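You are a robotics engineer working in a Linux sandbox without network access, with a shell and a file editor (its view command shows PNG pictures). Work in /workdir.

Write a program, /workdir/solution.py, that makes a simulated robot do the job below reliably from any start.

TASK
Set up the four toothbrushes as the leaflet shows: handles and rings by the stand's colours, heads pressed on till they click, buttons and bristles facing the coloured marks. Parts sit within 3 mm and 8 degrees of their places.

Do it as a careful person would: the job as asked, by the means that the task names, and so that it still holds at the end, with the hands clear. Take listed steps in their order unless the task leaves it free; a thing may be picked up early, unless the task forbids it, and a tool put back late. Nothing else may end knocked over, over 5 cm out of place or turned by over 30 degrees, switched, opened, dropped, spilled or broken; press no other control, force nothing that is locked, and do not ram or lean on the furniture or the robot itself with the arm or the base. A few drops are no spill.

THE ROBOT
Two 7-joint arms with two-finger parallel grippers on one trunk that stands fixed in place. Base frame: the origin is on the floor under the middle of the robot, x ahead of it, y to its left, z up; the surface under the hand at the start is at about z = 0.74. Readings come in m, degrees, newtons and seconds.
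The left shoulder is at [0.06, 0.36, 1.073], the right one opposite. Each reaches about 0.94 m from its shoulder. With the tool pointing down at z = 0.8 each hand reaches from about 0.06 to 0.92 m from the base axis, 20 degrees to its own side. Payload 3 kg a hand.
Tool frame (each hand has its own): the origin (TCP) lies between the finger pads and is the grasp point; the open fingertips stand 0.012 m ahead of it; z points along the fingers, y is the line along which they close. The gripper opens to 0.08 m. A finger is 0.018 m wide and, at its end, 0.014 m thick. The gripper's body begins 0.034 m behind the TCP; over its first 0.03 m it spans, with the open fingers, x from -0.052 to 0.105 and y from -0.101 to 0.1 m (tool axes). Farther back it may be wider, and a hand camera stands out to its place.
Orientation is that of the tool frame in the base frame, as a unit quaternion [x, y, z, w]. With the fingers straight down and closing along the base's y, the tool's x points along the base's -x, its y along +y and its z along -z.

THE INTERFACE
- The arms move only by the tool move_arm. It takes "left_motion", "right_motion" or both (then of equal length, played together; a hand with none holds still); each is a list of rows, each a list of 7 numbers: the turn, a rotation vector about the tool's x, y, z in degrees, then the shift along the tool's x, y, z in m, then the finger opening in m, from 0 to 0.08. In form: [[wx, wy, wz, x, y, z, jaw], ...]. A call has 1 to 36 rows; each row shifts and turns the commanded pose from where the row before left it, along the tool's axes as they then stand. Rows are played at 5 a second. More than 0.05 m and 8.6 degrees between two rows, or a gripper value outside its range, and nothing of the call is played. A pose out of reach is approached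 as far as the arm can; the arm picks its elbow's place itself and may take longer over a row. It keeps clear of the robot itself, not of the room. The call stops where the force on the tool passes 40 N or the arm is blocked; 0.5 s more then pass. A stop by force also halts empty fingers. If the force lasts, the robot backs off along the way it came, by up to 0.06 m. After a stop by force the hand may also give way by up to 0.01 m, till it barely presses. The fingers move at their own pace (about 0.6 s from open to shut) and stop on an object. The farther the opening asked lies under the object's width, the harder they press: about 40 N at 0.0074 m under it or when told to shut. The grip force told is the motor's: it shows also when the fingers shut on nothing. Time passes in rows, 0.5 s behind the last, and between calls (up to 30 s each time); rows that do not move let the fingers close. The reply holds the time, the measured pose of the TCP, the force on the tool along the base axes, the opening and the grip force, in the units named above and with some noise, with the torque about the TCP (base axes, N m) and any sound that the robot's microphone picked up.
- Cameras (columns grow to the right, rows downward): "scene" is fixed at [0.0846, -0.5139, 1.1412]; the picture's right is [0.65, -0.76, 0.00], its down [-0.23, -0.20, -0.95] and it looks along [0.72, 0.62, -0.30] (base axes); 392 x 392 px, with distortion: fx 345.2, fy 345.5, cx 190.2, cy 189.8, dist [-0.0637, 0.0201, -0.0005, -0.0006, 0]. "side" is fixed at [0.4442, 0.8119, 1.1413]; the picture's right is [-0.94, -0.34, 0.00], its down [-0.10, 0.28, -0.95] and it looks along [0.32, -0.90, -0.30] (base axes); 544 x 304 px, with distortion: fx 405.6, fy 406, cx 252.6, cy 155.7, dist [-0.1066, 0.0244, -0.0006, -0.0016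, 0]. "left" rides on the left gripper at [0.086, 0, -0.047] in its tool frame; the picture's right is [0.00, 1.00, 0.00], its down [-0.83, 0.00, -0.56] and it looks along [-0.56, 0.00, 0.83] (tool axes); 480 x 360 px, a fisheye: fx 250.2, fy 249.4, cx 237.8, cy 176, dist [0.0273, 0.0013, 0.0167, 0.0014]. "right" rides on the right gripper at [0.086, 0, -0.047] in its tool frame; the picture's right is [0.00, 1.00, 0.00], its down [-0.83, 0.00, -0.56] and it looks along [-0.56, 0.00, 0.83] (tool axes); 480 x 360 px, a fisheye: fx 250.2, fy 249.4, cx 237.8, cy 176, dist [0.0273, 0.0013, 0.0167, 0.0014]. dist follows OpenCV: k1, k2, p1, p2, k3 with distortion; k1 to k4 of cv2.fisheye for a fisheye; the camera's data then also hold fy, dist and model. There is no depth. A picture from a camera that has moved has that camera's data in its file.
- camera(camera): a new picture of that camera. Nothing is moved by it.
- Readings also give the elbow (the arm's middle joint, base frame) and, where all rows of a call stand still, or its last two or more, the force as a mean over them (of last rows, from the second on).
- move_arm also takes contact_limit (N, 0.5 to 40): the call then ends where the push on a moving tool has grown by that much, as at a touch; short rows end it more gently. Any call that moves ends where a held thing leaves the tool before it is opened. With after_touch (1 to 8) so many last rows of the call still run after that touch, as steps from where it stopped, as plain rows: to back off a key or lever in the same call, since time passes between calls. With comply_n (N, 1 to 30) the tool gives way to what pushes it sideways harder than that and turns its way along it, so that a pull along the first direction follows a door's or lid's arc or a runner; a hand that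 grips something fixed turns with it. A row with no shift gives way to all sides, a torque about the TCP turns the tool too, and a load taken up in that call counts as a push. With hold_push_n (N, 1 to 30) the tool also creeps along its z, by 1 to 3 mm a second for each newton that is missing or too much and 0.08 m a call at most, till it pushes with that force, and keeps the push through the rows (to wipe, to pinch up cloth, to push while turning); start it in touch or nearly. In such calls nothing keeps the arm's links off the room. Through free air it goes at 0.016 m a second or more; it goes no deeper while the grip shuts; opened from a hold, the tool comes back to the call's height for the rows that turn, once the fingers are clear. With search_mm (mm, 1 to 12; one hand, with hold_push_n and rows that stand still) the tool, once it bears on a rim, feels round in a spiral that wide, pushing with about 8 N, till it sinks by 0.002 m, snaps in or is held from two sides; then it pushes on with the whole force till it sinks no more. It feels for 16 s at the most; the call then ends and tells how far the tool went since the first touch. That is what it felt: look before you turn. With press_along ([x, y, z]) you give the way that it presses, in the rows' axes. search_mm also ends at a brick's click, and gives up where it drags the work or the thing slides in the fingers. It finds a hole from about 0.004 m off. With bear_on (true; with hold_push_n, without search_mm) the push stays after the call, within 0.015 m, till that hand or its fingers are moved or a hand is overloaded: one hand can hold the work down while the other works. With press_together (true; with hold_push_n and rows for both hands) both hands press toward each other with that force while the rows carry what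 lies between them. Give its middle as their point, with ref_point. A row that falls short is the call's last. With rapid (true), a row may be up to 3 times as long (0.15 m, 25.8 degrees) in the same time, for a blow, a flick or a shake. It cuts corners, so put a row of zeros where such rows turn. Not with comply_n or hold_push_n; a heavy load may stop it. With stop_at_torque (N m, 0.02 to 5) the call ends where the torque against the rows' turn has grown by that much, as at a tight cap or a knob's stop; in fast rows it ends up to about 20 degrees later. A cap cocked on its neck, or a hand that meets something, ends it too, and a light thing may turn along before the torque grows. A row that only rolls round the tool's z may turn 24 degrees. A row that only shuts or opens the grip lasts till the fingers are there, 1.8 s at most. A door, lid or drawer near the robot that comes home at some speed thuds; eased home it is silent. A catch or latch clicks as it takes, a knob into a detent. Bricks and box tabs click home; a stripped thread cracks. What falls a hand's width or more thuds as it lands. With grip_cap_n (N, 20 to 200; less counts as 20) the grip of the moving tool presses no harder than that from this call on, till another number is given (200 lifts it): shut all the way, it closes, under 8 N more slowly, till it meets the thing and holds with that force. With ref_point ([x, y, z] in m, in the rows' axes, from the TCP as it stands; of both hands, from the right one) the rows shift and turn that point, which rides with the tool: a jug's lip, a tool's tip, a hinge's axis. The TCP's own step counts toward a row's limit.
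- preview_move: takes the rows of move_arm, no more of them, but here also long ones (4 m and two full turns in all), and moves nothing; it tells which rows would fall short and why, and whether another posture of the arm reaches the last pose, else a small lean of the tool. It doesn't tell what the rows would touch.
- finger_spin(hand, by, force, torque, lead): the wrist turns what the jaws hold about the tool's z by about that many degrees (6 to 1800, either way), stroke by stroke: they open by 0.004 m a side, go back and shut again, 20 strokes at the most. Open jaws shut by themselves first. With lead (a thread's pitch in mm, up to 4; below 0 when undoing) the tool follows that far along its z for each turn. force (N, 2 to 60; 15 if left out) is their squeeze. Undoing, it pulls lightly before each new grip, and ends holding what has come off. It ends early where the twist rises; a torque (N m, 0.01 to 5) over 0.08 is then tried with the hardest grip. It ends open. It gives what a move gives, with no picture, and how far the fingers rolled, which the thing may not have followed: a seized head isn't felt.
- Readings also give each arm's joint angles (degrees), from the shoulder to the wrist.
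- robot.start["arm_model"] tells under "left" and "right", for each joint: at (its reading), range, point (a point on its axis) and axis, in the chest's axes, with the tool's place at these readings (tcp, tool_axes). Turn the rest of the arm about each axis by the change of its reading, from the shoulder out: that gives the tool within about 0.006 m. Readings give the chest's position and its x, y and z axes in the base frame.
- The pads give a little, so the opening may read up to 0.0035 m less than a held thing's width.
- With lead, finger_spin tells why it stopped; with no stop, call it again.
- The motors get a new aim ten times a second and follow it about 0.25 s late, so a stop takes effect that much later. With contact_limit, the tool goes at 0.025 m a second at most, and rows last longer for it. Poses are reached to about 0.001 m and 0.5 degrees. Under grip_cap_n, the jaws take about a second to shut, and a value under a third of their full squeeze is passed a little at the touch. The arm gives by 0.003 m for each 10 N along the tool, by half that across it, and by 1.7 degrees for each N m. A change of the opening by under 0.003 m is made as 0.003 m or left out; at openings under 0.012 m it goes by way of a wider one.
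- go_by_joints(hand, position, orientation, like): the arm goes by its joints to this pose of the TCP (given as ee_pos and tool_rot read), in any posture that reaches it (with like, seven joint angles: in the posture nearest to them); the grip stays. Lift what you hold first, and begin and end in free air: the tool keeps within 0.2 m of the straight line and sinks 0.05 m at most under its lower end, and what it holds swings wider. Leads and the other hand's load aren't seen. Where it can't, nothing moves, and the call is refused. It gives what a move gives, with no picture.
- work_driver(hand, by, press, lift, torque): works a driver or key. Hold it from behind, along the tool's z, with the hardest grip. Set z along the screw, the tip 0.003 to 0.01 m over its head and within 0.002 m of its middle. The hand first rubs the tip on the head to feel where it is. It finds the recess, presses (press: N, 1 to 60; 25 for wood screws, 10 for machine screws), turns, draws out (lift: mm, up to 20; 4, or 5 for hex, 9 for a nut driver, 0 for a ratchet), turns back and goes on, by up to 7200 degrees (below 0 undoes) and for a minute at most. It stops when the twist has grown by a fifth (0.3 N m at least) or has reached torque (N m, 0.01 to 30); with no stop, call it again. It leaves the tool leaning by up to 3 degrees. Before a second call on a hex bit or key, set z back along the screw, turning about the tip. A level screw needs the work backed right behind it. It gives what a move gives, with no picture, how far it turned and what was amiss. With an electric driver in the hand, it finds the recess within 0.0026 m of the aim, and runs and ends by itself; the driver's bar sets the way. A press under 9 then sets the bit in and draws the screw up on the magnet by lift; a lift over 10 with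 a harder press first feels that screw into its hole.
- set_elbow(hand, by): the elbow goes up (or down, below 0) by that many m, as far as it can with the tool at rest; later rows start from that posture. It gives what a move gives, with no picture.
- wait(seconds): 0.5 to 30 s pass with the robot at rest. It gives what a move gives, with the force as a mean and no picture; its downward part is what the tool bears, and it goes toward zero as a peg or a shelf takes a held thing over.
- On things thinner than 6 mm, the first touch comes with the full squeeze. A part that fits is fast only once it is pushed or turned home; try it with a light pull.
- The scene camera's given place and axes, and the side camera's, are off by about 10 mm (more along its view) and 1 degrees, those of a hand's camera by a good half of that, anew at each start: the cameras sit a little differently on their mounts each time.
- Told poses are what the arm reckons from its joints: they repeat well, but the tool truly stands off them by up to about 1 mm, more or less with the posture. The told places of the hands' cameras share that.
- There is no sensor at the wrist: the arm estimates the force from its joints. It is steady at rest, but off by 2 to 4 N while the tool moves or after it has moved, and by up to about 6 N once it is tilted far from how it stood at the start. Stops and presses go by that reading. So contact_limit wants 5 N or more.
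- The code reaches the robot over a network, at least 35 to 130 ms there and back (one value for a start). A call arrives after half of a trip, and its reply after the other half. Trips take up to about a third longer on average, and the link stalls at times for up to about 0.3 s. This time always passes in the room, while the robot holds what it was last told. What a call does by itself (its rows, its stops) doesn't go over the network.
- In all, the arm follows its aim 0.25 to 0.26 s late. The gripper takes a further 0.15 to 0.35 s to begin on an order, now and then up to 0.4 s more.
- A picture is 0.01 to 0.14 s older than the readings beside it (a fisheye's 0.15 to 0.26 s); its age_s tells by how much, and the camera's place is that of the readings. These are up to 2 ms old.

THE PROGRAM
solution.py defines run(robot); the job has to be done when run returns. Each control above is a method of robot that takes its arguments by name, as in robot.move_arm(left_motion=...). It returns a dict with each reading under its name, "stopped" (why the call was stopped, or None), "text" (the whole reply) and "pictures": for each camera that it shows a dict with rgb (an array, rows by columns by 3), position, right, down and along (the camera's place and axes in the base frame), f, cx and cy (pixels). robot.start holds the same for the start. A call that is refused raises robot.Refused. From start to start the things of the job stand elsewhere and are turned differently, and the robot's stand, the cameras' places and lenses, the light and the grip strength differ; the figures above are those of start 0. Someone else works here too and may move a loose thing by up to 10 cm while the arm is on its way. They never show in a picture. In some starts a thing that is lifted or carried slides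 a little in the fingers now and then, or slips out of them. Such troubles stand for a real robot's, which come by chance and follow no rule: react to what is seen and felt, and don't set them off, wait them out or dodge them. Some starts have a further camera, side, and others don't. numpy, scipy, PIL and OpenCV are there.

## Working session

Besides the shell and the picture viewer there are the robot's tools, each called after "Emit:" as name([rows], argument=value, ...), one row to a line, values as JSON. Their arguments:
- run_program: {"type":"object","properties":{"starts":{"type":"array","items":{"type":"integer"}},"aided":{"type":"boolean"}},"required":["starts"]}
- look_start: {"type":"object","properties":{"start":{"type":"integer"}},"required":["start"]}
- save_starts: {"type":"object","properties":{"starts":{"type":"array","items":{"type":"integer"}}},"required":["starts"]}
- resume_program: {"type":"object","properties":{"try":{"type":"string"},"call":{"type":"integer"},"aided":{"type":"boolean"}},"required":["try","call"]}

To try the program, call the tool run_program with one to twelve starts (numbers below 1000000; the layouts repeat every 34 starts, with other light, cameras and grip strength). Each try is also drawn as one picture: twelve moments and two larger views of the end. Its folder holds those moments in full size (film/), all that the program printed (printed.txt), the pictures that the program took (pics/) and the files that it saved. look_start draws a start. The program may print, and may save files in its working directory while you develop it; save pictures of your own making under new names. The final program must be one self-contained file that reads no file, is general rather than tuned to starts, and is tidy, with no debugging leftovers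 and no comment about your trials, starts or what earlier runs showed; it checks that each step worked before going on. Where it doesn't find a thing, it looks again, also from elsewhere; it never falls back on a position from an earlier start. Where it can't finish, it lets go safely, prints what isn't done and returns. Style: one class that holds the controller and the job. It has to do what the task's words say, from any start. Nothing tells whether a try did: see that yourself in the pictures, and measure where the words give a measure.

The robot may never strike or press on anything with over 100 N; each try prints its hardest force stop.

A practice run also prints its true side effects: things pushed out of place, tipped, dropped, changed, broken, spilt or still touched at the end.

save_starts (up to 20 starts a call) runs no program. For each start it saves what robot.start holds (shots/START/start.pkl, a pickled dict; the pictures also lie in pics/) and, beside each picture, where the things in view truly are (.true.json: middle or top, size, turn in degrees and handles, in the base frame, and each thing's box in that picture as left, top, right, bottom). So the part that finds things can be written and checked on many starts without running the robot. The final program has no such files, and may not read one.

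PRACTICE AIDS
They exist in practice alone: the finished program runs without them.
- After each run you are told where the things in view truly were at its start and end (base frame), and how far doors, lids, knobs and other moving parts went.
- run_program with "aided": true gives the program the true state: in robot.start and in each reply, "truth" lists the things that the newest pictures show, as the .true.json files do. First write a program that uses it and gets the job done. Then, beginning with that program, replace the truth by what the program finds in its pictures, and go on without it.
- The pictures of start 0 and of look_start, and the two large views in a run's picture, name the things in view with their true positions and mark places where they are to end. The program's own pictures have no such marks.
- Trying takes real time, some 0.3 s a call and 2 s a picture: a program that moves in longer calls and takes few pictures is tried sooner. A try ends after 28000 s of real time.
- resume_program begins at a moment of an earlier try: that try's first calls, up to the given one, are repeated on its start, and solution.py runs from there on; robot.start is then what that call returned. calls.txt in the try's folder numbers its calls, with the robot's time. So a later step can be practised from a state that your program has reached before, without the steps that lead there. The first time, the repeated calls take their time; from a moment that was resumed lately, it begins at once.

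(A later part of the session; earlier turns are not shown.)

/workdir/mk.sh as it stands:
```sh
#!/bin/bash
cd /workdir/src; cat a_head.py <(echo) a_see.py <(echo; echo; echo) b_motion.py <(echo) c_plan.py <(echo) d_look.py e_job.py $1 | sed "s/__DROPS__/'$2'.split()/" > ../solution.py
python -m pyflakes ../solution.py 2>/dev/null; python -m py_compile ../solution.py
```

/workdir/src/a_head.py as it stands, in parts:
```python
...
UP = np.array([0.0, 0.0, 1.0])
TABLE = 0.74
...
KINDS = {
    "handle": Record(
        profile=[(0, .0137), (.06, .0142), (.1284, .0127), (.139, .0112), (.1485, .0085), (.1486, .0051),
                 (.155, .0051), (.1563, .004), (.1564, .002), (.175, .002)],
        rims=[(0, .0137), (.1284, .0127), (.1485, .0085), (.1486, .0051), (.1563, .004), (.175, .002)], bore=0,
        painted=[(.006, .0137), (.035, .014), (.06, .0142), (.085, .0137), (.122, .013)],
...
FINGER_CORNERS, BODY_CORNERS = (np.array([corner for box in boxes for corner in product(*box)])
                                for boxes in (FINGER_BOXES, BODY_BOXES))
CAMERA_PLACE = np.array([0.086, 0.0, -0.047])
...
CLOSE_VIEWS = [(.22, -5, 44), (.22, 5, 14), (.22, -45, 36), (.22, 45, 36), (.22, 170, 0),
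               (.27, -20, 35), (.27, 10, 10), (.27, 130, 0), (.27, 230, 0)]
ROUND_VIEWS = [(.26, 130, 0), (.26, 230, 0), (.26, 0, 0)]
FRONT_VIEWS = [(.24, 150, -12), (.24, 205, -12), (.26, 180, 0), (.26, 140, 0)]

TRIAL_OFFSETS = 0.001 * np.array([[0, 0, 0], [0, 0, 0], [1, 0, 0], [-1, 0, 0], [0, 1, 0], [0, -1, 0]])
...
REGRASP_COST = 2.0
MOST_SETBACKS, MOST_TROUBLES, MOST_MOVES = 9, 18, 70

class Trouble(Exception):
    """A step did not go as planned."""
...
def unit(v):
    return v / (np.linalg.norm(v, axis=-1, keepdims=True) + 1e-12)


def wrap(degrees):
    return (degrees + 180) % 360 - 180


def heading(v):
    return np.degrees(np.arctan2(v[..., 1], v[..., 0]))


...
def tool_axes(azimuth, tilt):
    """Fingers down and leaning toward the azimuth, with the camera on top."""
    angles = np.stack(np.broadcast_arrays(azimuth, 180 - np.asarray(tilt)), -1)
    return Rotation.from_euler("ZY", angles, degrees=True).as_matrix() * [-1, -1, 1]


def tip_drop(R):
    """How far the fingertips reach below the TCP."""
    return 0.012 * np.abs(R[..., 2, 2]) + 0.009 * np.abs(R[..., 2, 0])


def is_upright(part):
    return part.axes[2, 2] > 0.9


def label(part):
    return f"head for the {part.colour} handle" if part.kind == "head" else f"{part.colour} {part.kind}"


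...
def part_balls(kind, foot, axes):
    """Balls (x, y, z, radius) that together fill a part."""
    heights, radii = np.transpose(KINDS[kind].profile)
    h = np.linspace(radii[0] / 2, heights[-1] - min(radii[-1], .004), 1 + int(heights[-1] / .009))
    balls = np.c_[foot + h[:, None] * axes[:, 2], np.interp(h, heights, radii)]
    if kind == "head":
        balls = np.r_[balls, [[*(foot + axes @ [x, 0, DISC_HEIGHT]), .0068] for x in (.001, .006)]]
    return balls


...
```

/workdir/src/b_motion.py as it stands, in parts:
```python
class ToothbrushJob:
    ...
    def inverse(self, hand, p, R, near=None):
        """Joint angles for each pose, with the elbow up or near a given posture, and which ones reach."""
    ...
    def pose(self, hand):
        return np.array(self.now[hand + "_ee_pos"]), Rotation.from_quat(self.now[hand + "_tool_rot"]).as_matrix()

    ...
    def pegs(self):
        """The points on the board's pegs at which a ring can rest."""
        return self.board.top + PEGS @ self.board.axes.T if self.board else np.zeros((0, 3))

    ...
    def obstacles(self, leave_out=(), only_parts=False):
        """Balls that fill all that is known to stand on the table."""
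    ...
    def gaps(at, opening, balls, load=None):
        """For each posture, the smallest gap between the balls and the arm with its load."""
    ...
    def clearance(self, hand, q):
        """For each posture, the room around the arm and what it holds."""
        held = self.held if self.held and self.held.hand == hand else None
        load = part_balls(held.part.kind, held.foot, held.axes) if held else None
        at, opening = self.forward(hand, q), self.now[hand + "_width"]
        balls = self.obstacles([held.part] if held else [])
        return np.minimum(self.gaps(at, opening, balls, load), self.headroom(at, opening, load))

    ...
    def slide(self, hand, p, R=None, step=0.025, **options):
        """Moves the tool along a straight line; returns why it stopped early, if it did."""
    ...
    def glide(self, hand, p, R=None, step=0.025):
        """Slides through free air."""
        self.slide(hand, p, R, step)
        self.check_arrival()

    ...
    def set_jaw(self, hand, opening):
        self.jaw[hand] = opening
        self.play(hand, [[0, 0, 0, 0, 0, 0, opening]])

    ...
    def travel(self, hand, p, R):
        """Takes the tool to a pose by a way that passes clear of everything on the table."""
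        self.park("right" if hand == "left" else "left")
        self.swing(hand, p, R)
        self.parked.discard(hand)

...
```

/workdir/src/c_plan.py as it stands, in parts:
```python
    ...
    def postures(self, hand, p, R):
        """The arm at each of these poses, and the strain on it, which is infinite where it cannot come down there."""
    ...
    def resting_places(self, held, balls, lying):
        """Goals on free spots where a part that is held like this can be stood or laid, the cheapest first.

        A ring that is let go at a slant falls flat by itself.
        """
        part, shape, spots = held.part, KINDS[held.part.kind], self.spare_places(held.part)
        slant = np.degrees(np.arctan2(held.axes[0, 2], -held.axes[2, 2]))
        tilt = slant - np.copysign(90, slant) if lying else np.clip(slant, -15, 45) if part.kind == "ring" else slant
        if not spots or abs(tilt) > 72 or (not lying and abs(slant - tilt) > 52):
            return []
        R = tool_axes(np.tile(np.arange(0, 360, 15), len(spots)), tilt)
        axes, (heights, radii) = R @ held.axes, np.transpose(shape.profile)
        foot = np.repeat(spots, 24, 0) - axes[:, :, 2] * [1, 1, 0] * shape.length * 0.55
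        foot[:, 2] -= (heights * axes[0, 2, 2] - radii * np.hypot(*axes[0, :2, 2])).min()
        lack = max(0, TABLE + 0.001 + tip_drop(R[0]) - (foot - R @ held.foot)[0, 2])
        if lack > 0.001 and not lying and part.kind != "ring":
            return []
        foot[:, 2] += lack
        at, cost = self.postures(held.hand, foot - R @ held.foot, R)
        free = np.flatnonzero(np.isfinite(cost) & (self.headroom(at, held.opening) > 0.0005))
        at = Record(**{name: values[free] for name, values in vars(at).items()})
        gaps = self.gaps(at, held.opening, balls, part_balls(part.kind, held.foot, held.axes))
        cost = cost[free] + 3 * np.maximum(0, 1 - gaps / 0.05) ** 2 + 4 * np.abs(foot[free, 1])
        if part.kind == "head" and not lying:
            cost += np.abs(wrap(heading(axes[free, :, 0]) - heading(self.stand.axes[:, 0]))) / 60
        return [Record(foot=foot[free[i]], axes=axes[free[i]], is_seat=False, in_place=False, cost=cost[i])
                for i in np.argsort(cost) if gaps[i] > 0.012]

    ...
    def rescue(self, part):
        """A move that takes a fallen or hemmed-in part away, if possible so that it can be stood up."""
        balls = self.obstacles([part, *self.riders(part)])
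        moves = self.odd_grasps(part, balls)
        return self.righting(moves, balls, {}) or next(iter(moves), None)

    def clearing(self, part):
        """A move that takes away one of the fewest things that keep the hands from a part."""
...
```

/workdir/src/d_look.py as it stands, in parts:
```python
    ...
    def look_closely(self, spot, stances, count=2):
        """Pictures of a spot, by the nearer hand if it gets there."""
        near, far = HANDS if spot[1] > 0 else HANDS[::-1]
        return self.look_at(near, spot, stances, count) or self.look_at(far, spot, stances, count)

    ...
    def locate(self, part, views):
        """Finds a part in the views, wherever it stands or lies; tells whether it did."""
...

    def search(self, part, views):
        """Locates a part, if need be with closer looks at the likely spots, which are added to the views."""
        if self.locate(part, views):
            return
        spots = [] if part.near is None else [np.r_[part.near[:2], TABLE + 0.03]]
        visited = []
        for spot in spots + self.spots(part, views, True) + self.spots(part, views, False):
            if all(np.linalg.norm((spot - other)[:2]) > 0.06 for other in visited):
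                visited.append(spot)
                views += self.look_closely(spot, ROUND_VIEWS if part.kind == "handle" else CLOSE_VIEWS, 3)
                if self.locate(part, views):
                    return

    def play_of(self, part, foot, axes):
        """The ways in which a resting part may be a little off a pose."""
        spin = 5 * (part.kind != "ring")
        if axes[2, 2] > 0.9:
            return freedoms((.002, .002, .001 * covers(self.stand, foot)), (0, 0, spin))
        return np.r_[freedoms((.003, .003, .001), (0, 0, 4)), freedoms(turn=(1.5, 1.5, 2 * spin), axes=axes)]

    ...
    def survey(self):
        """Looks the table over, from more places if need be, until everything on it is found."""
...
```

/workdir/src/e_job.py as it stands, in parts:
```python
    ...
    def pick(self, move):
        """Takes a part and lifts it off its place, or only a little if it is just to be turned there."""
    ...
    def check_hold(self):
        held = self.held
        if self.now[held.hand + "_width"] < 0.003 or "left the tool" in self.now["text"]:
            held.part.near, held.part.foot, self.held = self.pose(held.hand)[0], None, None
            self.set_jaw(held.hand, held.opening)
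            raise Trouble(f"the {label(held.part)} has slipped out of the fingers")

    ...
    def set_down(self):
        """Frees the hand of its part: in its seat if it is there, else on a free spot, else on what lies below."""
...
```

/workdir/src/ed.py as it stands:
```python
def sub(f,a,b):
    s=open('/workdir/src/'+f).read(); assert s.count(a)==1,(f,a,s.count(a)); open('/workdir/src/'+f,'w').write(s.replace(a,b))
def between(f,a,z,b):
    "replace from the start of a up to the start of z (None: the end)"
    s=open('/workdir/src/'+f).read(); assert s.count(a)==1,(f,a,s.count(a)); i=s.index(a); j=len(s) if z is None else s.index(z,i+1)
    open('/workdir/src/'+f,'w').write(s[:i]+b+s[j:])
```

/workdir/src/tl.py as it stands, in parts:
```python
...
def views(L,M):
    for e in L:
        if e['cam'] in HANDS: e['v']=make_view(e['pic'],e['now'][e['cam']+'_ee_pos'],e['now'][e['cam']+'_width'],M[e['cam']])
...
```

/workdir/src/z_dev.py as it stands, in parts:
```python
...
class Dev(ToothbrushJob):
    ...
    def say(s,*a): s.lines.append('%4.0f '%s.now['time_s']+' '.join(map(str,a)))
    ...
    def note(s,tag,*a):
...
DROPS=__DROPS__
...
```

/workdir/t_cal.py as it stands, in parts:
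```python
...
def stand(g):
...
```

```bash
cd /workdir && cat src/z_exp.py; cut -c1-150 runs/018_start213/dev.txt | grep -v "locate\|button" | tail -32; grep -n -A8 "head.*RESCUE" runs/017_start21[345]/dev.txt | grep -v "locate\|button" | cut -d/ -f2,3 | cut -c10-160 | head -70
```

```text
def exp(s):
    s.survey(); s.now=s.robot.wait(seconds=.5)
    trials=[(3,0,1),(-3,0,1),(0,3,1),(5,0,0),(-5,0,0),(0,5,0),(4,0,1),(-5,0,1),(0,5,1),(7,0,0),(-7,0,0),(6,0,1)]
    heads=[p for p in s.parts if p.kind=='head']
    for fw,lat,pre in trials:
        if not heads: break
        part=heads[0]; balls=s.obstacles([part])
        m=[m for m in s.odd_grasps(part,balls) if m.height>.04 and m.R[2,0]>.4][0]; s.note('move',m); s.pick(m)
        g=next(s.ways_down(s.held)); g.axes=g.axes@Rotation.from_rotvec([lat,fw,0],degrees=True).as_matrix()
        s.lower(g); h=m.hand; s.now=s.robot.wait(seconds=.5); F=s.now[h+'_force']
        if not pre: s.slide(h,s.pose(h)[0]+.0003*max(0,F[2])*UP+.0005*UP)
        s.look(h); t0=min([t for t in s.T if t['name']=='brush head'],key=lambda t:np.linalg.norm(t['centre']-g.foot))
        p,R=s.pose(h); part.foot=np.r_[(p+R@s.held.foot)[:2],TABLE]; part.axes=yawed(heading(g.axes[:,0]))
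        s.release(.86); s.look(h); t=min([t for t in s.T if t['name']=='brush head'],key=lambda t:np.linalg.norm(t['centre']-g.foot))
        print('fw',fw,'lat',lat,'pre',pre,'F',F,'tilt',t0['tilt'],'foot',t0['foot_top_z'][0],'->',t['tilt'])
        if t['tilt']>20: part.foot=np.array(t['centre']); heads.pop(0)
Dev.work=exp
 282    shut z 0.7889 F [0.7 -2.8 0.3] w 0.0084 q [9 68 16 56 12 99 33]
 284   54 hold sup 0.88 d [-0.2 -0.1 1.7] rot [-0.1 0.1 -0.5] err [0.0 -0.1 1.8] yaw+0 
 289   55 hold sup 0.86 d [-0.2 -0.3 0.8] rot [-0.3 0.0 -0.3] err [0.1 -0.1 2.3] yaw-0 TILT 5 
 300 MOVE green head right tilt 35 az -15 h 0.0490 RESCUE open 0.020 cost 2.3 up 1.00 [0.762 -0.272 0.754]
 311   58 examine sup 0.88 d [-0.4 0.0 0.0] rot  err [0.1 1.2 0.3] yaw+1 
 313   59 examine sup 0.80 d [-0.3 0.2 0.0] rot [0.0 0.0 -0.5] err [-0.2 1.4 0.3] yaw+0 
 320   60 examine sup 0.79 d [-0.1 -0.2 0.0] rot  err [-0.2 1.2 0.3] yaw+0 
 323    shut z 0.803 F [0.1 -2.6 -2.9] w 0.009 q [32 48 -26 109 -1 -5 -144]
 325   61 hold sup 0.82 d [0.1 -0.3 1.0] rot [-0.3 0.1 -0.5] err [0.5 0.6 0.6] yaw+0 
 333   62 hold sup 0.85 d [0.1 0.0 0.1] rot [-0.1 0.0 0.8] err [-0.0 1.1 0.6] yaw+1 TILT 4 
 344 MOVE green head left tilt 45 az -180 h 0.0490 RESCUE open 0.020 cost 2.3 up 1.00 [0.618 0.051 0.74]
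 357   65 examine sup 0.88 d [-1.0 0.2 0.0] rot [0.0 0.0 0.6] err [0.3 0.0 0.3] yaw-1 
 359   66 examine sup 0.74 d [-0.1 0.2 0.0] rot [0.0 0.0 -1.9] err [0.3 0.2 0.3] yaw-3 
 367   67 examine sup 0.80 d [0.3 -0.4 0.0] rot [0.0 0.0 1.7] err [0.5 -0.2 0.3] yaw-1 
 369    shut z 0.7891 F [0.3 -3.4 0.6] w 0.0081 q [21 72 4 45 14 105 22]
 372   68 hold sup 0.82 d [-0.6 -0.0 2.1] rot [-0.4 -0.2 -0.1] err [-0.5 0.6 2.2] yaw-1 TILT 1 
 372 Traceback (most recent call last):
  File "solution.py" line 1722 in run
    try: J.run()
         ~~~~~^^
  File "solution.py" line 1644 in run
    self.work()
    ~~~~~~~~~^^
  File "solution.py" line 1736 in exp
    s.lower(g); h=m.hand; s.now=s.robot.wait(seconds=.5); F=s.now[h+'_force']
    ~~~~~~~^^^
  File "solution.py" line 1488 in lower
    rise = self.hover(hand *self.tool_for(goal) 0.025)
  File "solution.py" line 1403 in hover
    raise NoWay("there is no room above a place")
<run_path>.NoWay: there is no room above a place

213/dev.txt:199: 693 MOVE blue head right tilt 50 az -26 h 0.0490 RESCUE open 0.058 cost 5.8 up 0.04 [0.751 -0.132 0.746]
213/dev.txt-200- 704   115 examine sup 0.96 d [-0.1 -1.1 0.2] rot [7.6 4.2 -1.4] err [-0.1 0.9 0.7] yaw-92 TILT 90 
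213/dev.txt-201- 706   116 examine sup 0.94 d [0.0 0.4 -0.2] rot [-0.2 -0.3 0.4] err [-0.0 1.1 0.4] yaw-92 TILT 90 
213/dev.txt-202- 712   117 examine sup 0.96 d [0.1 -0.0 0.3] rot [-0.5 -1.5 -0.1] err [0.0 1.2 0.0] yaw-92 TILT 90 
213/dev.txt-203- 715    !! stopped in row 1 (right hand): the force on the tool passed its limit at 40 N (the readings are from after the stop); the co
213/dev.txt-204- 715    shut z 0.7613 F [-2.1 -1.4 4.2] w 0.0059 q [73 73 -53 111 3 -3 -101]
213/dev.txt-205- 717   118 hold sup 0.92 d [6.6 1.7 1.6] rot [0.1 -2.6 5.5] err [-1.0 0.4 0.1] yaw-106 TILT 90 
213/dev.txt-206- 732   setdown [0.614 -0.069 0.741] up 1.00 cost 1.7
213/dev.txt-207- 733   119 hold sup 0.87 d [-0.5 -2.2 -0.3] rot [-2.4 0.4 -1.1] err [-0.2 0.6 0.4] yaw+2 TILT 5 

214/dev.txt:283:1027 MOVE orange head right tilt 35 az 15 h 0.0490 RESCUE open 0.058 cost 5.0 up 0.02 [0.906 -0.229 0.745]
214/dev.txt-284-1037   159 examine sup 0.94 d [-0.1 -0.1 0.9] rot  err [-0.1 0.1 -0.3] yaw-92 TILT 90 
214/dev.txt-285-1040   160 examine sup 0.95 d [-0.3 0.1 0.7] rot [0.7 2.0 -0.4] err [-0.1 0.1 0.3] yaw-93 TILT 90 
214/dev.txt-286-1047   161 examine sup 0.82 d [0.1 0.3 0.7] rot [-1.1 -1.0 -0.0] err [-0.0 0.4 0.6] yaw-93 TILT 90 
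214/dev.txt-287-1049    shut z 0.7582 F [-1.7 -1.4 7.7] w 0.0066 q [9 87 5 35 -4 23 -184]
214/dev.txt-288-1052   162 hold sup 0.91 d [-2.7 -2.0 1.7] rot [-1.3 1.6 1.6] err [-0.5 0.2 0.9] yaw-118 TILT 92 
214/dev.txt-289-1063   setdown [0.582 -0.001 0.747] up 0.00 cost 0.7
214/dev.txt-290-1064   163 hold sup 0.75 d [-1.6 3.1 -0.8] rot [-1.6 0.0 -2.4] err [-2.4 1.7 0.4] yaw-101 TILT 91 
214/dev.txt-291-1069   letgo [0.5815 -0.0015 0.7485] up -0.00 z 0.7587 F [0.3 -1.1 1.1] w 0.0062

214/dev.txt:312:1164 MOVE green head right tilt -20 az 4 h 0.0350 RESCUE open 0.039 cost 3.7 up 0.04 [0.583 -0.005 0.745]
214/dev.txt-313-1175   177 examine NO FIT
214/dev.txt-314-1175 TROUBLE the head for the green handle is not where it was

214/dev.txt:335:1263 MOVE green head right tilt -20 az 4 h 0.0350 RESCUE open 0.039 cost 3.7 up 0.03 [0.583 -0.005 0.745]
214/dev.txt-336-1277   191 examine NO FIT
214/dev.txt-337-1277 TROUBLE the head for the green handle is not where it was

214/dev.txt:358:1365 MOVE green head right tilt -20 az 4 h 0.0350 RESCUE open 0.039 cost 3.7 up 0.04 [0.583 -0.005 0.744]
214/dev.txt-359-1378   205 examine NO FIT
214/dev.txt-360-1378 TROUBLE the head for the green handle is not where it was

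214/dev.txt:381:1465 MOVE green head right tilt -20 az 4 h 0.0350 RESCUE open 0.039 cost 5.0 up 0.02 [0.583 -0.005 0.746]
214/dev.txt-382-1478   219 examine NO FIT
214/dev.txt-383-1478 TROUBLE the head for the green handle is not where it was
```

```bash
cd /workdir/src && python - <<'EOF'
from ed import *
sub('a_head.py','for x in (.001, .006)]]','for x in (.001, .004)]]')
sub('a_head.py','''ROUND_VIEWS = [(.26, 130, 0), (.26, 230, 0), (.26, 0, 0)]
''','''ROUND_VIEWS = [(.26, 130, 0), (.26, 230, 0), (.26, 0, 0)]
SLANT_VIEWS = [(.21, 130, 0), (.21, 230, 0), (.21, 0, 5)]
''')
sub('a_head.py','9, 18, 70','14, 28, 90')
between('d_look.py','    def search(self','    def play_of','''    def search(self, part, views):
        """Locates a part. Unless it stands, closer looks at the likely spots are taken and added to the views."""
        if self.locate(part, views):
            if is_upright(part):
                return
            part.near, part.foot = part.foot + part.axes[:, 2] * KINDS[part.kind].length / 2, None
        spots = [] if part.near is None else [np.r_[part.near[:2], TABLE + 0.03]]
        visited = []
        for spot in spots + self.spots(part, views, True) + self.spots(part, views, False):
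            if all(np.linalg.norm((spot - other)[:2]) > 0.06 for other in visited):
                visited.append(spot)
                views += self.look_closely(spot, ROUND_VIEWS if part.kind == "handle" else SLANT_VIEWS + CLOSE_VIEWS, 3)
                if self.locate(part, views):
                    return

''')
sub('c_plan.py','abs(tilt) > 72','abs(tilt) > 80')
sub('c_plan.py','''            cost += np.abs(wrap(heading(axes[free, :, 0]) - heading(self.stand.axes[:, 0]))) / 60
''','''            cost += np.abs(wrap(heading(axes[free, :, 0]) - heading(self.stand.axes[:, 0]))) / 60
            cost += 2 * (held.axes[:, 2] @ unit(CAMERA_PLACE) > 0.95)
''')
EOF
cat > z_exp.py <<'EOF'

def exp(s):
    s.survey(); rng=s.rng
    for part in [p for p in s.parts if p.kind==DROPS[0]]*2:
      try:
        if part.foot is None: continue
        m=s.rescue(part)
        if m is None: continue
        s.note('move',m); ToothbrushJob.pick(s,m); h=m.hand; p,R=s.pose(h)
        if rng.uniform()>.4:
            to=p+[rng.uniform(-.04,.04),-np.sign(p[1])*rng.uniform(0,.1),rng.uniform(.03,.09)]; q,ok=s.inverse(h,np.linspace(np.r_[p[:2],to[2]],to,8),R)
            if ok.all() and s.clearance(h,q).min()>.012: s.glide(h,np.r_[p[:2],to[2]]); s.glide(h,to)
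        s.say('DROP',s.pose(h)[0].round(3).tolist()); s.set_jaw(h,.05); s.now=s.robot.wait(seconds=1); s.now['text']+=' left the tool'; s.check_hold()
      except Trouble as t: s.say('dropped',t)
      for attempt in range(7):
        try:
            if s.held: s.set_down()
            s.survey()
            bad=[p for p in s.parts if p.foot is None or not is_upright(p) or (p.kind=='ring' and p.foot[2]>.745 and np.linalg.norm(s.pegs()-p.foot,axis=1).min()>.005)]
            if not bad: s.say('RECOVERED',attempt); print('ok',attempt,end='; '); break
            if bad[0].foot is None: raise Trouble('lost '+label(bad[0]))
            m=s.rescue(bad[0]) or s.clearing(bad[0])
            if not m: s.say('TROUBLE no grasp'); print('nograsp'); return
            s.note('move',m); m.part.setbacks+=attempt>2; ToothbrushJob.pick(s,m)
        except Trouble as t:
            s.say('TROUBLE',t)
            if 'lost' in str(t): return
      else: print('failed'); return
      for p in s.parts: p.setbacks=0
Dev.work=exp
EOF
cd .. && sed -i 's/e_job.py $1 |/e_job.py $1 |/' mk.sh && ./mk.sh "z_dev.py z_exp.py" head
```

```text
(no output)
```

Emit:
run_program(starts=[221,222], aided=true)

```text
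start 221: the program ran to its end; ended at 1860 s after 1146 calls; force stops 0; side effects: none; picture: runs/020_start221/film.png
truly, at the start (base frame, m): blue toothbrush handle middle [0.601, 0.064, 0.828], turned -68.0 degrees; blue marker ring middle [0.759, -0.353, 0.768], turned -72.0 degrees; green toothbrush handle middle [0.891, 0.258, 0.828], turned -105.0 degrees; green marker ring middle [0.727, -0.258, 0.768], turned -72.0 degrees; pink toothbrush handle middle [0.61, 0.27, 0.828], turned -49.0 degrees; pink marker ring middle [0.775, -0.4, 0.768], turned -72.0 degrees; orange toothbrush handle middle [0.713, 0.219, 0.828], turned -110.0 degrees; orange marker ring middle [0.743, -0.305, 0.768], turned -72.0 degrees; brush head middle [0.779, -0.24, 0.79], turned -92.0 degrees; brush head middle [0.795, -0.289, 0.79], turned -57.0 degrees; brush head middle [0.81, -0.336, 0.79], turned -72.0 degrees; brush head middle [0.827, -0.384, 0.79], turned -42.0 degrees; brush head board middle [0.778, -0.32, 0.754], turned -72.0 degrees; toothbrush charging stand middle [0.778, -0.05, 0.755], turned -90.0 degrees
truly, at the end (base frame, m): blue toothbrush handle middle [0.601, 0.064, 0.828], turned -68.0 degrees; blue marker ring middle [0.759, -0.353, 0.768], turned -72.0 degrees; green toothbrush handle middle [0.891, 0.258, 0.828], turned -105.0 degrees; green marker ring middle [0.727, -0.258, 0.768], turned -72.0 degrees; pink toothbrush handle middle [0.61, 0.27, 0.828], turned -49.0 degrees; pink marker ring middle [0.775, -0.4, 0.768], turned -72.0 degrees; orange toothbrush handle middle [0.713, 0.219, 0.828], turned -110.0 degrees; orange marker ring middle [0.743, -0.305, 0.768], turned -72.0 degrees; brush head middle [0.779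, -0.241, 0.79], turned -88.0 degrees; brush head middle [0.795, -0.288, 0.79], turned -59.0 degrees; brush head middle [0.628, -0.175, 0.747], turned 0.0 degrees; brush head middle [0.672, -0.109, 0.776], turned -97.0 degrees
ok 0; ok 0; ok 0; ok 0; ok 2; ok 0; failed
Not done: blue handle, green handle, pink handle, orange handle, blue ring, green ring, pink ring, orange ring, head for the orange handle, head for the blue handle, head for the green handle, head for the pink handle.
moves 16 []

start 222: the program ran to its end; ended at 1892 s after 1126 calls; force stops 0; side effects: none; picture: runs/020_start222/film.png
truly, at the start (base frame, m): blue toothbrush handle middle [0.717, 0.282, 0.828], turned -56.0 degrees; blue marker ring middle [0.695, -0.25, 0.768], turned -79.0 degrees; green toothbrush handle middle [0.837, 0.35, 0.828], turned -120.0 degrees; green marker ring middle [0.675, -0.152, 0.768], turned -79.0 degrees; pink toothbrush handle middle [0.734, 0.392, 0.828], turned -74.0 degrees; pink marker ring middle [0.705, -0.299, 0.768], turned -79.0 degrees; orange toothbrush handle middle [0.689, 0.175, 0.828], turned -137.0 degrees; orange marker ring middle [0.685, -0.201, 0.768], turned -79.0 degrees; brush head middle [0.728, -0.141, 0.79], turned -99.0 degrees; brush head middle [0.738, -0.191, 0.79], turned -64.0 degrees; brush head middle [0.748, -0.24, 0.79], turned -79.0 degrees; brush head middle [0.758, -0.289, 0.79], turned -49.0 degrees; brush head board middle [0.717, -0.22, 0.754], turned -79.0 degrees; toothbrush charging stand middle [0.778, 0.05, 0.755], turned -90.0 degrees; leaflet middle [0.977, -0.03, 0.873], turned -98.0 degrees
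truly, at the end (base frame, m): blue toothbrush handle middle [0.717, 0.282, 0.828], turned -56.0 degrees; blue marker ring middle [0.705, -0.247, 0.768], turned -79.0 degrees; green toothbrush handle middle [0.837, 0.35, 0.828], turned -120.0 degrees; green marker ring middle [0.709, -0.081, 0.744], turned -139.0 degrees; pink toothbrush handle middle [0.734, 0.392, 0.828], turned -74.0 degrees; pink marker ring middle [0.718, -0.295, 0.768], turned -95.0 degrees; orange toothbrush handle middle [0.689, 0.175, 0.828], turned -137.0 degrees; orange marker ring middle [0.69, -0.198, 0.768], turned -73.0 degrees; brush head middle [0.729, -0.135, 0.79], turned -80.0 degrees; brush head middle [0.626, 0.169, 0.776], turned -40.0 degrees; brush head middle [0.756, -0.232, 0.79], turned -77.0 degrees; brush head middle [0.625, -0.011, 0.776], turned -94.0 degrees
ok 2; ok 3; ok 0; ok 0; ok 0; ok 0; ok 3; ok 0; Not done: blue handle, green handle, pink handle, orange handle, blue ring, green ring, pink ring, orange ring, head for the pink handle, head for the orange handle, head for the blue handle, head for the green handle.
moves 15 ['TROUBLE the head for the pink handle has slipped out of the finge']
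```

```bash
cd /workdir && for s in 221 222; do echo == $s; grep -v "locate\|button\|SURVEY" runs/020_start$s/dev.txt | grep -v "examine sup 0.[6-9]" | cut -c1-135 | awk '/DROP/{d=1} d' | grep -v "up 1.00 \[" ; done | head -190
```

```text
== 221
 116 DROP [0.85 -0.368 0.864]
 120 dropped the head for the orange handle has slipped out of the fingers
 172 RECOVERED 0
 193    shut z 0.8036 F [-1.3 0.5 -2.3] w 0.0085 q [6 54 0 76 0 50 -24]
 196   31 hold sup 0.80 d [-0.8 0.2 0.3] rot [0.6 0.8 -0.3] err [0.2 0.5 0.4] yaw+0 TILT 1 
 196 DROP [0.797 -0.287 0.832]
 201 dropped the head for the green handle has slipped out of the fingers
 253 RECOVERED 0
 272    shut z 0.8032 F [-0.7 -0.8 -1.2] w 0.0085 q [1 57 1 71 -1 53 -192]
 275   43 hold sup 0.76 d [0.6 0.6 0.5] rot [0.7 -0.1 -1.1] err [-0.2 -0.3 -0.1] yaw-1 
 278 DROP [0.794 -0.239 0.904]
 279    !! heard: thud
 282 dropped the head for the pink handle has slipped out of the fingers
 331 RECOVERED 0
 349    shut z 0.8035 F [1.6 0.2 0.2] w 0.0086 q [14 46 -5 98 -2 16 -167]
 352   55 hold sup 0.68 d [1.1 -0.3 0.2] rot [-0.4 -0.6 -0.0] err [-0.7 -0.3 -0.3] yaw+0 TILT 1 
 352 DROP [0.778 -0.24 0.833]
 356 dropped the head for the green handle has slipped out of the fingers
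 407 RECOVERED 0
 428    shut z 0.8031 F [0.2 -1.5 -0.7] w 0.0086 q [0 68 -1 51 2 62 -46]
 430   67 hold sup 0.83 d [-0.9 0.4 0.3] rot [0.7 1.3 -1.3] err [0.0 0.4 0.0] yaw-0 TILT 1 
 433 DROP [0.827 -0.28 0.904]
 435    !! heard: thud
 438 dropped the head for the orange handle has slipped out of the fingers
 507 MOVE pink head right tilt 20 az 17 h 0.0350 RESCUE open 0.024 cost 0.7 up -0.01 [0.846 -0.264 0.747]
 535    shut z 0.7554 F [-0.7 0.4 -2.5] w 0.0101 q [4 70 5 59 -2 31 -191]
 538   82 hold sup 0.78 d [0.1 -0.4 0.0] rot [2.4 1.1 0.6] err [0.2 0.1 0.7] yaw-98 TILT 92 
 538   setdown [0.666 -0.1 0.747] up 0.00 cost 0.8
 550   83 hold sup 0.84 d [0.2 0.0 0.0] rot [0.6 -0.1 -0.2] err [-0.8 0.7 0.9] yaw-91 TILT 90 
 552   84 hold sup 0.81 d [0.1 0.0 -0.0] rot  err [-0.5 -0.1 0.7] yaw-91 TILT 90 
 557   letgo [0.6656 -0.0999 0.7471] up -0.00 z 0.7561 F [-1.0 -2.2 0.1] w 0.0101
 630 MOVE blue head left tilt 50 az 15 h 0.0490 RESCUE open 0.020 cost 2.8 up -0.02 [0.666 -0.1 0.747]
 664    shut z 0.7549 F [0.0 2.2 0.2] w 0.0076 q [87 74 -50 93 -8 17 -87]
 667   99 hold sup 0.89 d [-0.0 -0.2 -0.2] rot [-1.4 -0.2 -0.4] err [-0.7 -0.5 0.2] yaw-94 TILT 92 
 667   setdown [0.677 -0.111 0.74] up 1.00 cost 1.4
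 676   100 hold sup 0.79 d [3.4 0.5 -0.2] rot [-0.0 -3.6 5.1] err [0.2 -0.2 -0.5] yaw+4 TILT 1 
 678   101 hold sup 0.81 d [-0.2 -0.1 0.0] rot [-0.1 0.5 0.3] err [0.8 -0.6 -0.1] yaw+5 TILT 4 
 682   letgo [0.6775 -0.1111 0.7404] up 1.00 z 0.7904 F [1.3 2.9 4.6] w 0.0076
 748 RECOVERED 2
 769    shut z 0.8032 F [-2.3 0.8 -0.3] w 0.0086 q [-4 49 11 94 3 21 -31]
 771   116 hold sup 0.83 d [-0.7 -0.5 0.4] rot [-0.4 0.7 -0.6] err [-0.6 -0.2 0.5] yaw-6 
 771 DROP [0.796 -0.287 0.832]
 776 dropped the head for the orange handle has slipped out of the fingers
 922 RECOVERED 0
 942    shut z 0.8031 F [-2.3 -1.0 -0.5] w 0.0085 q [10 55 0 74 0 51 -171]
 944   143 hold sup 0.69 d [0.0 -0.1 0.7] rot [-0.0 0.3 2.0] err [0.4 -0.3 1.0] yaw-1 
 944 DROP [0.794 -0.239 0.832]
 949 dropped the head for the green handle has slipped out of the fingers
1051 MOVE green head right tilt 20 az 37 h 0.0490 RESCUE open 0.031 cost 3.7 up -0.26 [0.804 -0.233 0.762]
1082    shut z 0.7555 F [-1.0 1.1 0.3] w 0.0083 q [-10 70 27 67 -24 31 -201]
1085   161 hold sup 0.60 d [2.7 1.2 5.8] rot [-1.1 9.8 -0.6] err [0.2 2.1 2.6] yaw-173 TILT 103 
1085   setdown [0.608 -0.206 0.75] up -0.00 cost 4.4
1094   162 hold sup 0.80 d [1.2 -0.7 4.0] rot [-4.1 3.4 1.5] err [-1.1 0.8 3.0] yaw+142 TILT 79 
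1096   163 hold sup 0.82 d [0.0 0.0 0.1] rot [0.0 0.4 0.0] err [-1.0 0.5 2.7] yaw+73 TILT 73 
1098   letgo [0.6082 -0.2057 0.7596] up 0.00 z 0.7655 F [-1.3 1.3 -0.3] w 0.0083
1184 MOVE green head right tilt 0 az -119 h 0.0350 RESCUE open 0.024 cost 0.9 up -0.05 [0.604 -0.197 0.748]
1211    shut z 0.7531 F [-1.7 -1.3 -2.4] w 0.0106 q [18 39 1 115 -1 27 -41]
1213   181 hold sup 0.77 d [-0.1 0.0 0.5] rot [-1.4 -1.0 0.3] err [0.2 0.3 0.5] yaw-158 TILT 94 
1213   setdown [0.607 -0.205 0.747] up -0.00 cost 1.8
1218   182 hold sup 0.75 d [-0.1 -0.1 0.1] rot [-0.9 -1.5 -0.2] err [-0.0 -0.0 0.7] yaw-90 TILT 90 
1220   183 hold sup 0.76 d [-0.0 -0.0 0.0] rot  err [-0.6 -0.7 0.8] yaw-92 TILT 90 
1225   letgo [0.6077 -0.2046 0.7474] up -0.00 z 0.7539 F [-0.6 0.7 -1.8] w 0.0106
1310 MOVE green head right tilt 0 az -119 h 0.0350 RESCUE open 0.024 cost 0.9 up -0.06 [0.608 -0.204 0.748]
1339    shut z 0.7529 F [-1.1 0.1 -0.9] w 0.0107 q [18 39 0 115 -1 26 -42]
1342   201 hold sup 0.78 d [-0.3 0.0 0.4] rot [1.7 3.7 -0.5] err [-0.5 -0.4 0.5] yaw+144 TILT 94 
1342   setdown [0.627 -0.211 0.747] up 0.00 cost 1.8
1347   202 hold sup 0.77 d [0.0 0.0 -0.1] rot [-0.0 0.6 0.1] err [0.3 -0.4 0.3] yaw+94 TILT 90 
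1349   203 hold sup 0.80 d [0.0 0.0 -0.0] rot  err [-0.5 -0.3 0.3] yaw+88 TILT 90 
1354   letgo [0.6277 -0.2106 0.7474] up -0.00 z 0.7535 F [-1.6 -1.7 -2.1] w 0.0107
1438 MOVE green head right tilt 0 az -90 h 0.0350 RESCUE open 0.024 cost 0.9 up -0.06 [0.626 -0.209 0.748]
1468    shut z 0.7525 F [-0.1 -0.9 1.6] w 0.0107 q [17 39 1 114 -2 26 -70]
1470   221 hold sup 0.78 d [-0.2 0.2 0.1] rot [0.2 3.4 -0.3] err [-0.6 -0.1 -0.1] yaw+162 TILT 94 
1470   setdown [0.627 -0.211 0.747] up -0.00 cost 1.8
1475   222 hold sup 0.76 d [-0.0 -0.0 -0.0] rot [0.0 0.5 0.0] err [-0.1 -0.8 0.4] yaw+92 TILT 90 
1477   223 hold sup 0.75 d [0.0 0.0 -0.0] rot  err [0.1 -0.1 0.4] yaw+85 TILT 90 
1482   letgo [0.6274 -0.2111 0.747] up 0.00 z 0.7532 F [1.2 0.4 -1.3] w 0.0107
1564 MOVE green head right tilt 0 az -90 h 0.0350 RESCUE open 0.024 cost 0.9 up -0.07 [0.628 -0.21 0.748]
1591    shut z 0.7525 F [-1.0 1.3 -1.3] w 0.0106 q [17 39 1 114 -2 26 -71]
1594   241 hold sup 0.72 d [-0.2 -0.1 0.6] rot [-1.0 -4.0 -0.2] err [-0.3 0.3 0.2] yaw-145 TILT 94 
1594   setdown [0.607 -0.205 0.748] up -0.00 cost 1.8
1599   242 hold sup 0.75 d [-0.1 -0.2 0.3] rot  err [-0.2 -0.5 0.5] yaw-97 TILT 90 
1601   243 hold sup 0.72 d [0.0 0.0 0.0] rot [-0.3 -0.5 -0.0] err [0.1 -0.3 0.5] yaw-88 TILT 90 
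1606   letgo [0.6077 -0.205 0.7473] up 0.00 z 0.7533 F [-0.2 0.7 -0.6] w 0.0106
1689 MOVE green head right tilt 0 az -120 h 0.0350 RESCUE open 0.024 cost 0.9 up -0.06 [0.608 -0.205 0.748]
1717    shut z 0.7523 F [1.3 1.8 -1.4] w 0.0106 q [18 39 0 115 0 26 -42]
1719   261 hold sup 0.79 d [-0.2 0.0 0.6] rot [0.8 2.7 -0.3] err [-0.5 0.2 -0.3] yaw+147 TILT 94 
1719   setdown [0.607 -0.205 0.748] up -0.00 cost 1.8
1724   262 hold sup 0.75 d [-0.0 -0.0 0.1] rot [0.2 0.5 0.1] err [-0.1 -0.1 0.7] yaw+90 TILT 90 
1726   263 hold sup 0.75 d [0.0 0.0 -0.0] rot  err [-0.1 -0.1 0.7] yaw+89 TILT 90 
1730   letgo [0.6076 -0.2045 0.7472] up 0.00 z 0.7531 F [-0.2 -0.7 1.0] w 0.0106
1812 MOVE green head right tilt -20 az -120 h 0.0350 RESCUE open 0.024 cost 1.1 up -0.06 [0.608 -0.204 0.748]
1840    shut z 0.7556 F [-0.4 0.2 -3.8] w 0.0102 q [-8 41 24 123 3 6 -54]
1843   281 hold sup 0.79 d [-0.1 0.1 0.3] rot  err [-0.2 0.3 -0.3] yaw+173 TILT 94 
1843   setdown [0.628 -0.211 0.747] up -0.00 cost 1.7
1848   282 hold sup 0.70 d [0.0 0.4 -0.0] rot [-0.2 -1.2 -0.1] err [0.1 0.5 -0.1] yaw-101 TILT 90 
1850   283 hold sup 0.69 d [-0.0 -0.0 0.0] rot [-0.1 -0.4 -0.0] err [0.3 0.4 0.3] yaw-129 TILT 90 
1855   letgo [0.628 -0.2108 0.7469] up -0.00 z 0.7563 F [-1.2 1.2 -2.7] w 0.0102
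== 222
 119 DROP [0.786 -0.288 0.876]
 124 dropped the head for the orange handle has slipped out of the fingers
 201 MOVE pink head right tilt 0 az -24 h 0.0350 RESCUE open 0.036 cost 2.6 up -0.03 [0.788 -0.235 0.747]
 229    shut z 0.7523 F [0.2 -0.3 0.0] w 0.0104 q [8 68 2 57 -2 54 -146]
 232   34 hold sup 0.80 d [0.1 -0.5 0.2] rot [8.9 -3.7 0.8] err [0.5 0.5 0.1] yaw-104 TILT 93 
 232   setdown [0.666 -0.0 0.747] up 0.00 cost 0.5
 244   35 hold sup 0.80 d [-0.1 -0.0 0.0] rot [1.3 0.4 -0.2] err [-1.4 -0.9 0.2] yaw-90 TILT 90 
 246   36 hold sup 0.78 d [0.2 0.1 0.5] rot [-0.5 -0.9 0.0] err [-1.2 -0.4 0.0] yaw-95 TILT 90 
 251   letgo [0.6663 0.0002 0.7472] up 0.00 z 0.7534 F [-0.3 1.3 -0.2] w 0.0104
 324 MOVE blue head left tilt 50 az 16 h 0.0490 RESCUE open 0.020 cost 2.5 up -0.01 [0.667 0.0 0.746]
 354    shut z 0.756 F [-2.4 0.5 1.3] w 0.0077 q [90 72 -53 110 -1 4 -93]
 357   51 hold sup 0.75 d [-0.2 -0.2 1.2] rot [1.8 -1.4 -0.0] err [0.0 -0.1 0.2] yaw-157 TILT 92 
 357   setdown [0.666 -0.001 0.747] up 0.00 cost 1.0
 362   52 hold sup 0.77 d [-0.1 -0.0 1.1] rot [2.0 -1.4 -0.1] err [-0.0 -0.6 -0.1] yaw-117 TILT 89 
 364   53 hold sup 0.76 d [-0.0 0.0 0.5] rot [1.0 -0.8 0.0] err [-0.2 -0.6 -0.4] yaw-115 TILT 87 
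 368   letgo [0.6659 -0.0015 0.7453] up -0.00 z 0.7566 F [-3.1 4.1 4.3] w 0.0077
 419 RECOVERED 2
 438    shut z 0.8038 F [0.7 0.5 -1.3] w 0.0084 q [9 46 1 90 0 44 -185]
 440   65 hold sup 0.82 d [-0.3 -0.6 0.5] rot [-1.0 0.0 -0.4] err [-0.1 -0.1 -0.1] yaw-0 TILT 1 
 440 DROP [0.75 -0.24 0.832]
 445 dropped the head for the orange handle has slipped out of the fingers
 533 MOVE blue head left tilt 50 az 15 h 0.0490 RESCUE open 0.020 cost 2.4 up -0.03 [0.666 -0.001 0.747]
 563    shut z 0.7558 F [-3.4 1.3 3.0] w 0.0079 q [90 72 -53 110 -1 2 -94]
 565   83 hold sup 0.78 d [-0.1 0.4 1.5] rot [2.4 -2.8 0.8] err [0.2 -0.7 -0.8] yaw-159 TILT 92 
 565   setdown [0.666 -0.001 0.747] up 0.00 cost 0.9
 571   84 hold sup 0.80 d [0.0 -0.1 -0.1] rot [0.5 0.1 -0.1] err [-0.6 0.1 -0.8] yaw-91 TILT 86 
 573   85 hold sup 0.81 d [0.0 -0.0 0.2] rot [0.6 -0.5 -0.1] err [-0.1 -0.5 -1.0] yaw-98 TILT 86 
 577   letgo [0.6662 -0.0007 0.7445] up 0.01 z 0.757 F [-1.8 1.7 1.0] w 0.0079
 644 MOVE blue head left tilt 50 az 15 h 0.0490 RESCUE open 0.020 cost 2.4 up -0.04 [0.666 -0.0 0.747]
 676    shut z 0.756 F [-2.3 2.3 0.4] w 0.0078 q [89 72 -53 110 -1 3 -94]
 679   100 hold sup 0.90 d [-0.1 -0.1 1.0] rot [-0.4 -1.3 -0.1] err [-0.2 -1.3 1.8] yaw-99 TILT 92 
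 679   setdown [0.666 -0.001 0.747] up -0.00 cost 1.0
 685   101 hold sup 0.90 d [0.0 0.0 -0.1] rot [-0.4 0.0 0.1] err [-0.4 -1.3 0.9] yaw-90 TILT 89 
 687   102 hold sup 0.90 d [-0.0 0.0 0.0] rot  err [-0.6 -1.1 1.1] yaw-90 TILT 89 
 691   letgo [0.6654 -0.0009 0.7468] up 0.00 z 0.7562 F [-1.2 2.7 -0.6] w 0.0078
 759 MOVE blue head left tilt 50 az 15 h 0.0490 RESCUE open 0.020 cost 2.5 up -0.03 [0.666 0.001 0.747]
 791    shut z 0.7561 F [-3.0 1.2 0.0] w 0.0078 q [89 72 -53 111 0 1 -95]
 794   117 hold sup 0.85 d [-0.2 -0.1 0.4] rot [13.7 4.0 0.7] err [0.0 -1.0 1.6] yaw-98 TILT 92 
 794   setdown [0.627 -0.011 0.74] up 1.00 cost 0.9
 803   118 hold sup 0.80 d [1.9 0.3 -0.1] rot [0.4 -1.8 -0.2] err [0.2 -0.9 1.2] yaw+4 TILT 1 
 805   119 hold sup 0.78 d [-0.5 -0.1 0.1] rot [-0.1 0.6 -0.2] err [0.1 -0.9 1.3] yaw+3 TILT 2 
 810   letgo [0.6275 -0.0116 0.741] up 1.00 z 0.7896 F [-1.3 -0.2 -0.3] w 0.0078
 876 RECOVERED 3
 897    shut z 0.803 F [0.7 -0.6 0.4] w 0.0084 q [18 47 0 88 -1 44 -146]
 899   134 hold sup 0.79 d [0.0 0.3 0.2] rot [0.4 0.1 0.1] err [-0.2 0.7 0.3] yaw-0 
 899 DROP [0.73 -0.142 0.832]
 904 dropped the head for the green handle has slipped out of the fingers
 973 RECOVERED 0
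 992    shut z 0.8025 F [0.5 -0.7 -1.2] w 0.0086 q [13 47 1 89 -1 44 -195]
 994   149 hold sup 0.87 d [-0.4 0.0 0.1] rot  err [-0.9 0.5 0.5] yaw+1 
 994 DROP [0.74 -0.19 0.832]
 999 dropped the head for the pink handle has slipped out of the fingers
1111 RECOVERED 0
1130    shut z 0.8029 F [0.4 0.2 -0.8] w 0.0084 q [10 47 0 90 0 44 -185]
1133   170 hold sup 0.85 d [-0.0 0.4 0.1] rot [0.2 0.0 -1.2] err [-1.0 -0.2 -0.5] yaw+1 
1133 DROP [0.749 -0.24 0.831]
1138 dropped the head for the orange handle has slipped out of the fingers
1253 RECOVERED 0
1273    shut z 0.8036 F [-1.7 -0.5 -0.2] w 0.0083 q [18 48 0 88 0 45 -148]
1276   191 hold sup 0.81 d [0.0 0.2 0.2] rot [0.2 -0.0 -0.6] err [0.2 0.2 -0.3] yaw-1 
1276 DROP [0.731 -0.141 0.832]
1280 dropped the head for the green handle has slipped out of the fingers
1348 RECOVERED 0
1366    shut z 0.8025 F [0.7 -0.6 -0.4] w 0.0086 q [12 47 2 89 -2 44 -195]
1369   206 hold sup 0.85 d [0.1 0.4 -0.1] rot  err [-0.8 0.1 -0.3] yaw-0 
1371 DROP [0.737 -0.189 0.906]
1373    !! heard: thud
1376 dropped the head for the pink handle has slipped out of the fingers
1473 MOVE pink head right tilt 20 az -11 h 0.0490 RESCUE open 0.031 cost 3.5 up -0.07 [0.738 -0.17 0.762]
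1500    shut z 0.7698 F [-0.2 -1.5 0.8] w 0.0074 q [35 46 -16 108 -3 11 -140]
1502   224 hold sup 0.78 d [1.5 -0.4 0.2] rot [0.9 -0.5 -0.3] err [-0.4 -0.1 -0.2] yaw-158 TILT 94 
1502   setdown [0.678 0.008 0.747] up 0.00 cost 1.9
1511   225 hold sup 0.83 d [0.1 0.0 0.4] rot [-1.0 0.7 0.2] err [0.2 0.1 -0.2] yaw-141 TILT 91 
1513   226 hold sup 0.85 d [0.0 0.0 -0.1] rot  err [0.1 -0.3 0.4] yaw-92 TILT 90 
1518    !! stopped in row 2 (right hand): the held thing left the tool; the commanded pose is now the measured one
1519 TROUBLE the head for the pink handle has slipped out of the fingers
1636 MOVE blue head left tilt -20 az 115 h 0.0490 RESCUE open 0.031 cost 3.3 up -0.07 [0.68 0.005 0.748]
1669    shut z 0.7552 F [-0.4 0.0 1.7] w 0.0084 q [9 50 17 102 4 15 -50]
1672   247 hold sup 0.77 d [0.2 -5.4 -2.2] rot [-4.1 14.7 -3.3] err [1.3 -4.1 -0.6] yaw+97 TILT 92 
1672   setdown [0.627 0.17 0.74] up 1.00 cost 4.5
1699   248 hold sup 0.89 d [-0.4 -0.7 4.4] rot [0.1 -0.1 -1.6] err [0.5 -0.9 1.4] yaw+1 TILT 2 
1701   249 hold sup 0.89 d [-0.0 -0.0 0.2] rot [0.0 -0.0 -0.5] err [-0.5 -1.1 0.9] yaw+0 TILT 3 
1706   letgo [0.6271 0.1696 0.7414] up 1.00 z 0.7895 F [-4.4 2.4 0.9] w 0.0085
1778 RECOVERED 3
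1803    shut z 0.789 F [0.2 -0.2 -1.3] w 0.0088 q [22 66 10 56 7 90 26]
1805   264 hold sup 0.82 d [-0.0 -0.1 0.6] rot [-0.1 -0.0 -1.6] err [-0.4 -0.2 0.2] yaw-0 
1805 DROP [0.627 -0.011 0.818]
1810 dropped the head for the green handle has slipped out of the fingers
1888 RECOVERED 0
```

```bash
cd /workdir/src && cp z_exp.py z_drop.py && cat > z_exp.py <<'EOF'

def exp(s):
    s.survey(); h='right'; s.set_jaw(h,.02)
    for tilt in (0,-25,-35,-45,-55,-65,-80,50,57,65,75,85):
        az=np.arange(0,360,10); R=tool_axes(az,tilt); low=-(BODY_CORNERS@R[0].T)[:,2].min(); low=max(low,tip_drop(R[0]))
        p=np.tile([.62,-.01,TABLE+low],(len(az),1)); at,c=s.postures(h,p,R)
        wr=at.points[:,5,2]-.06-.07*np.abs(at.axes[:,5,2])-TABLE; g=s.gaps(at,.02,s.obstacles())
        cam=(at.p+at.R@[.1,0,-.05])[:,0]; body=(at.p+at.R@[-.05,0,-.06])[:,0]
        c=np.where((wr>.035)&(g>.015)&(cam>.56)&(body>.56),c,np.inf); i=c.argmin()
        if np.isinf(c[i]): print(tilt,'none'); continue
        try:
            s.travel(h,p[i]+.02*UP,R[i]); s.slide(h,p[i]+.004*UP,R[i]); s.now=s.robot.wait(seconds=.5)
            r=s.slide(h,p[i]-.022*UP,R[i],step=.001,contact_limit=6); s.now=s.robot.wait(seconds=.5)
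            print(tilt,az[i],'model %.4f tips %.4f'%(low,tip_drop(R[i])),'z %.4f'%(s.pose(h)[0][2]-TABLE),s.now[h+'_force'],s.now[h+'_wrist_torque'],bool(r))
            s.slide(h,p[i]+.04*UP,R[i])
        except Trouble as t: print(tilt,t)
Dev.work=exp
EOF
cd .. && ./mk.sh "z_dev.py z_exp.py" head
```

```text
(no output)
```

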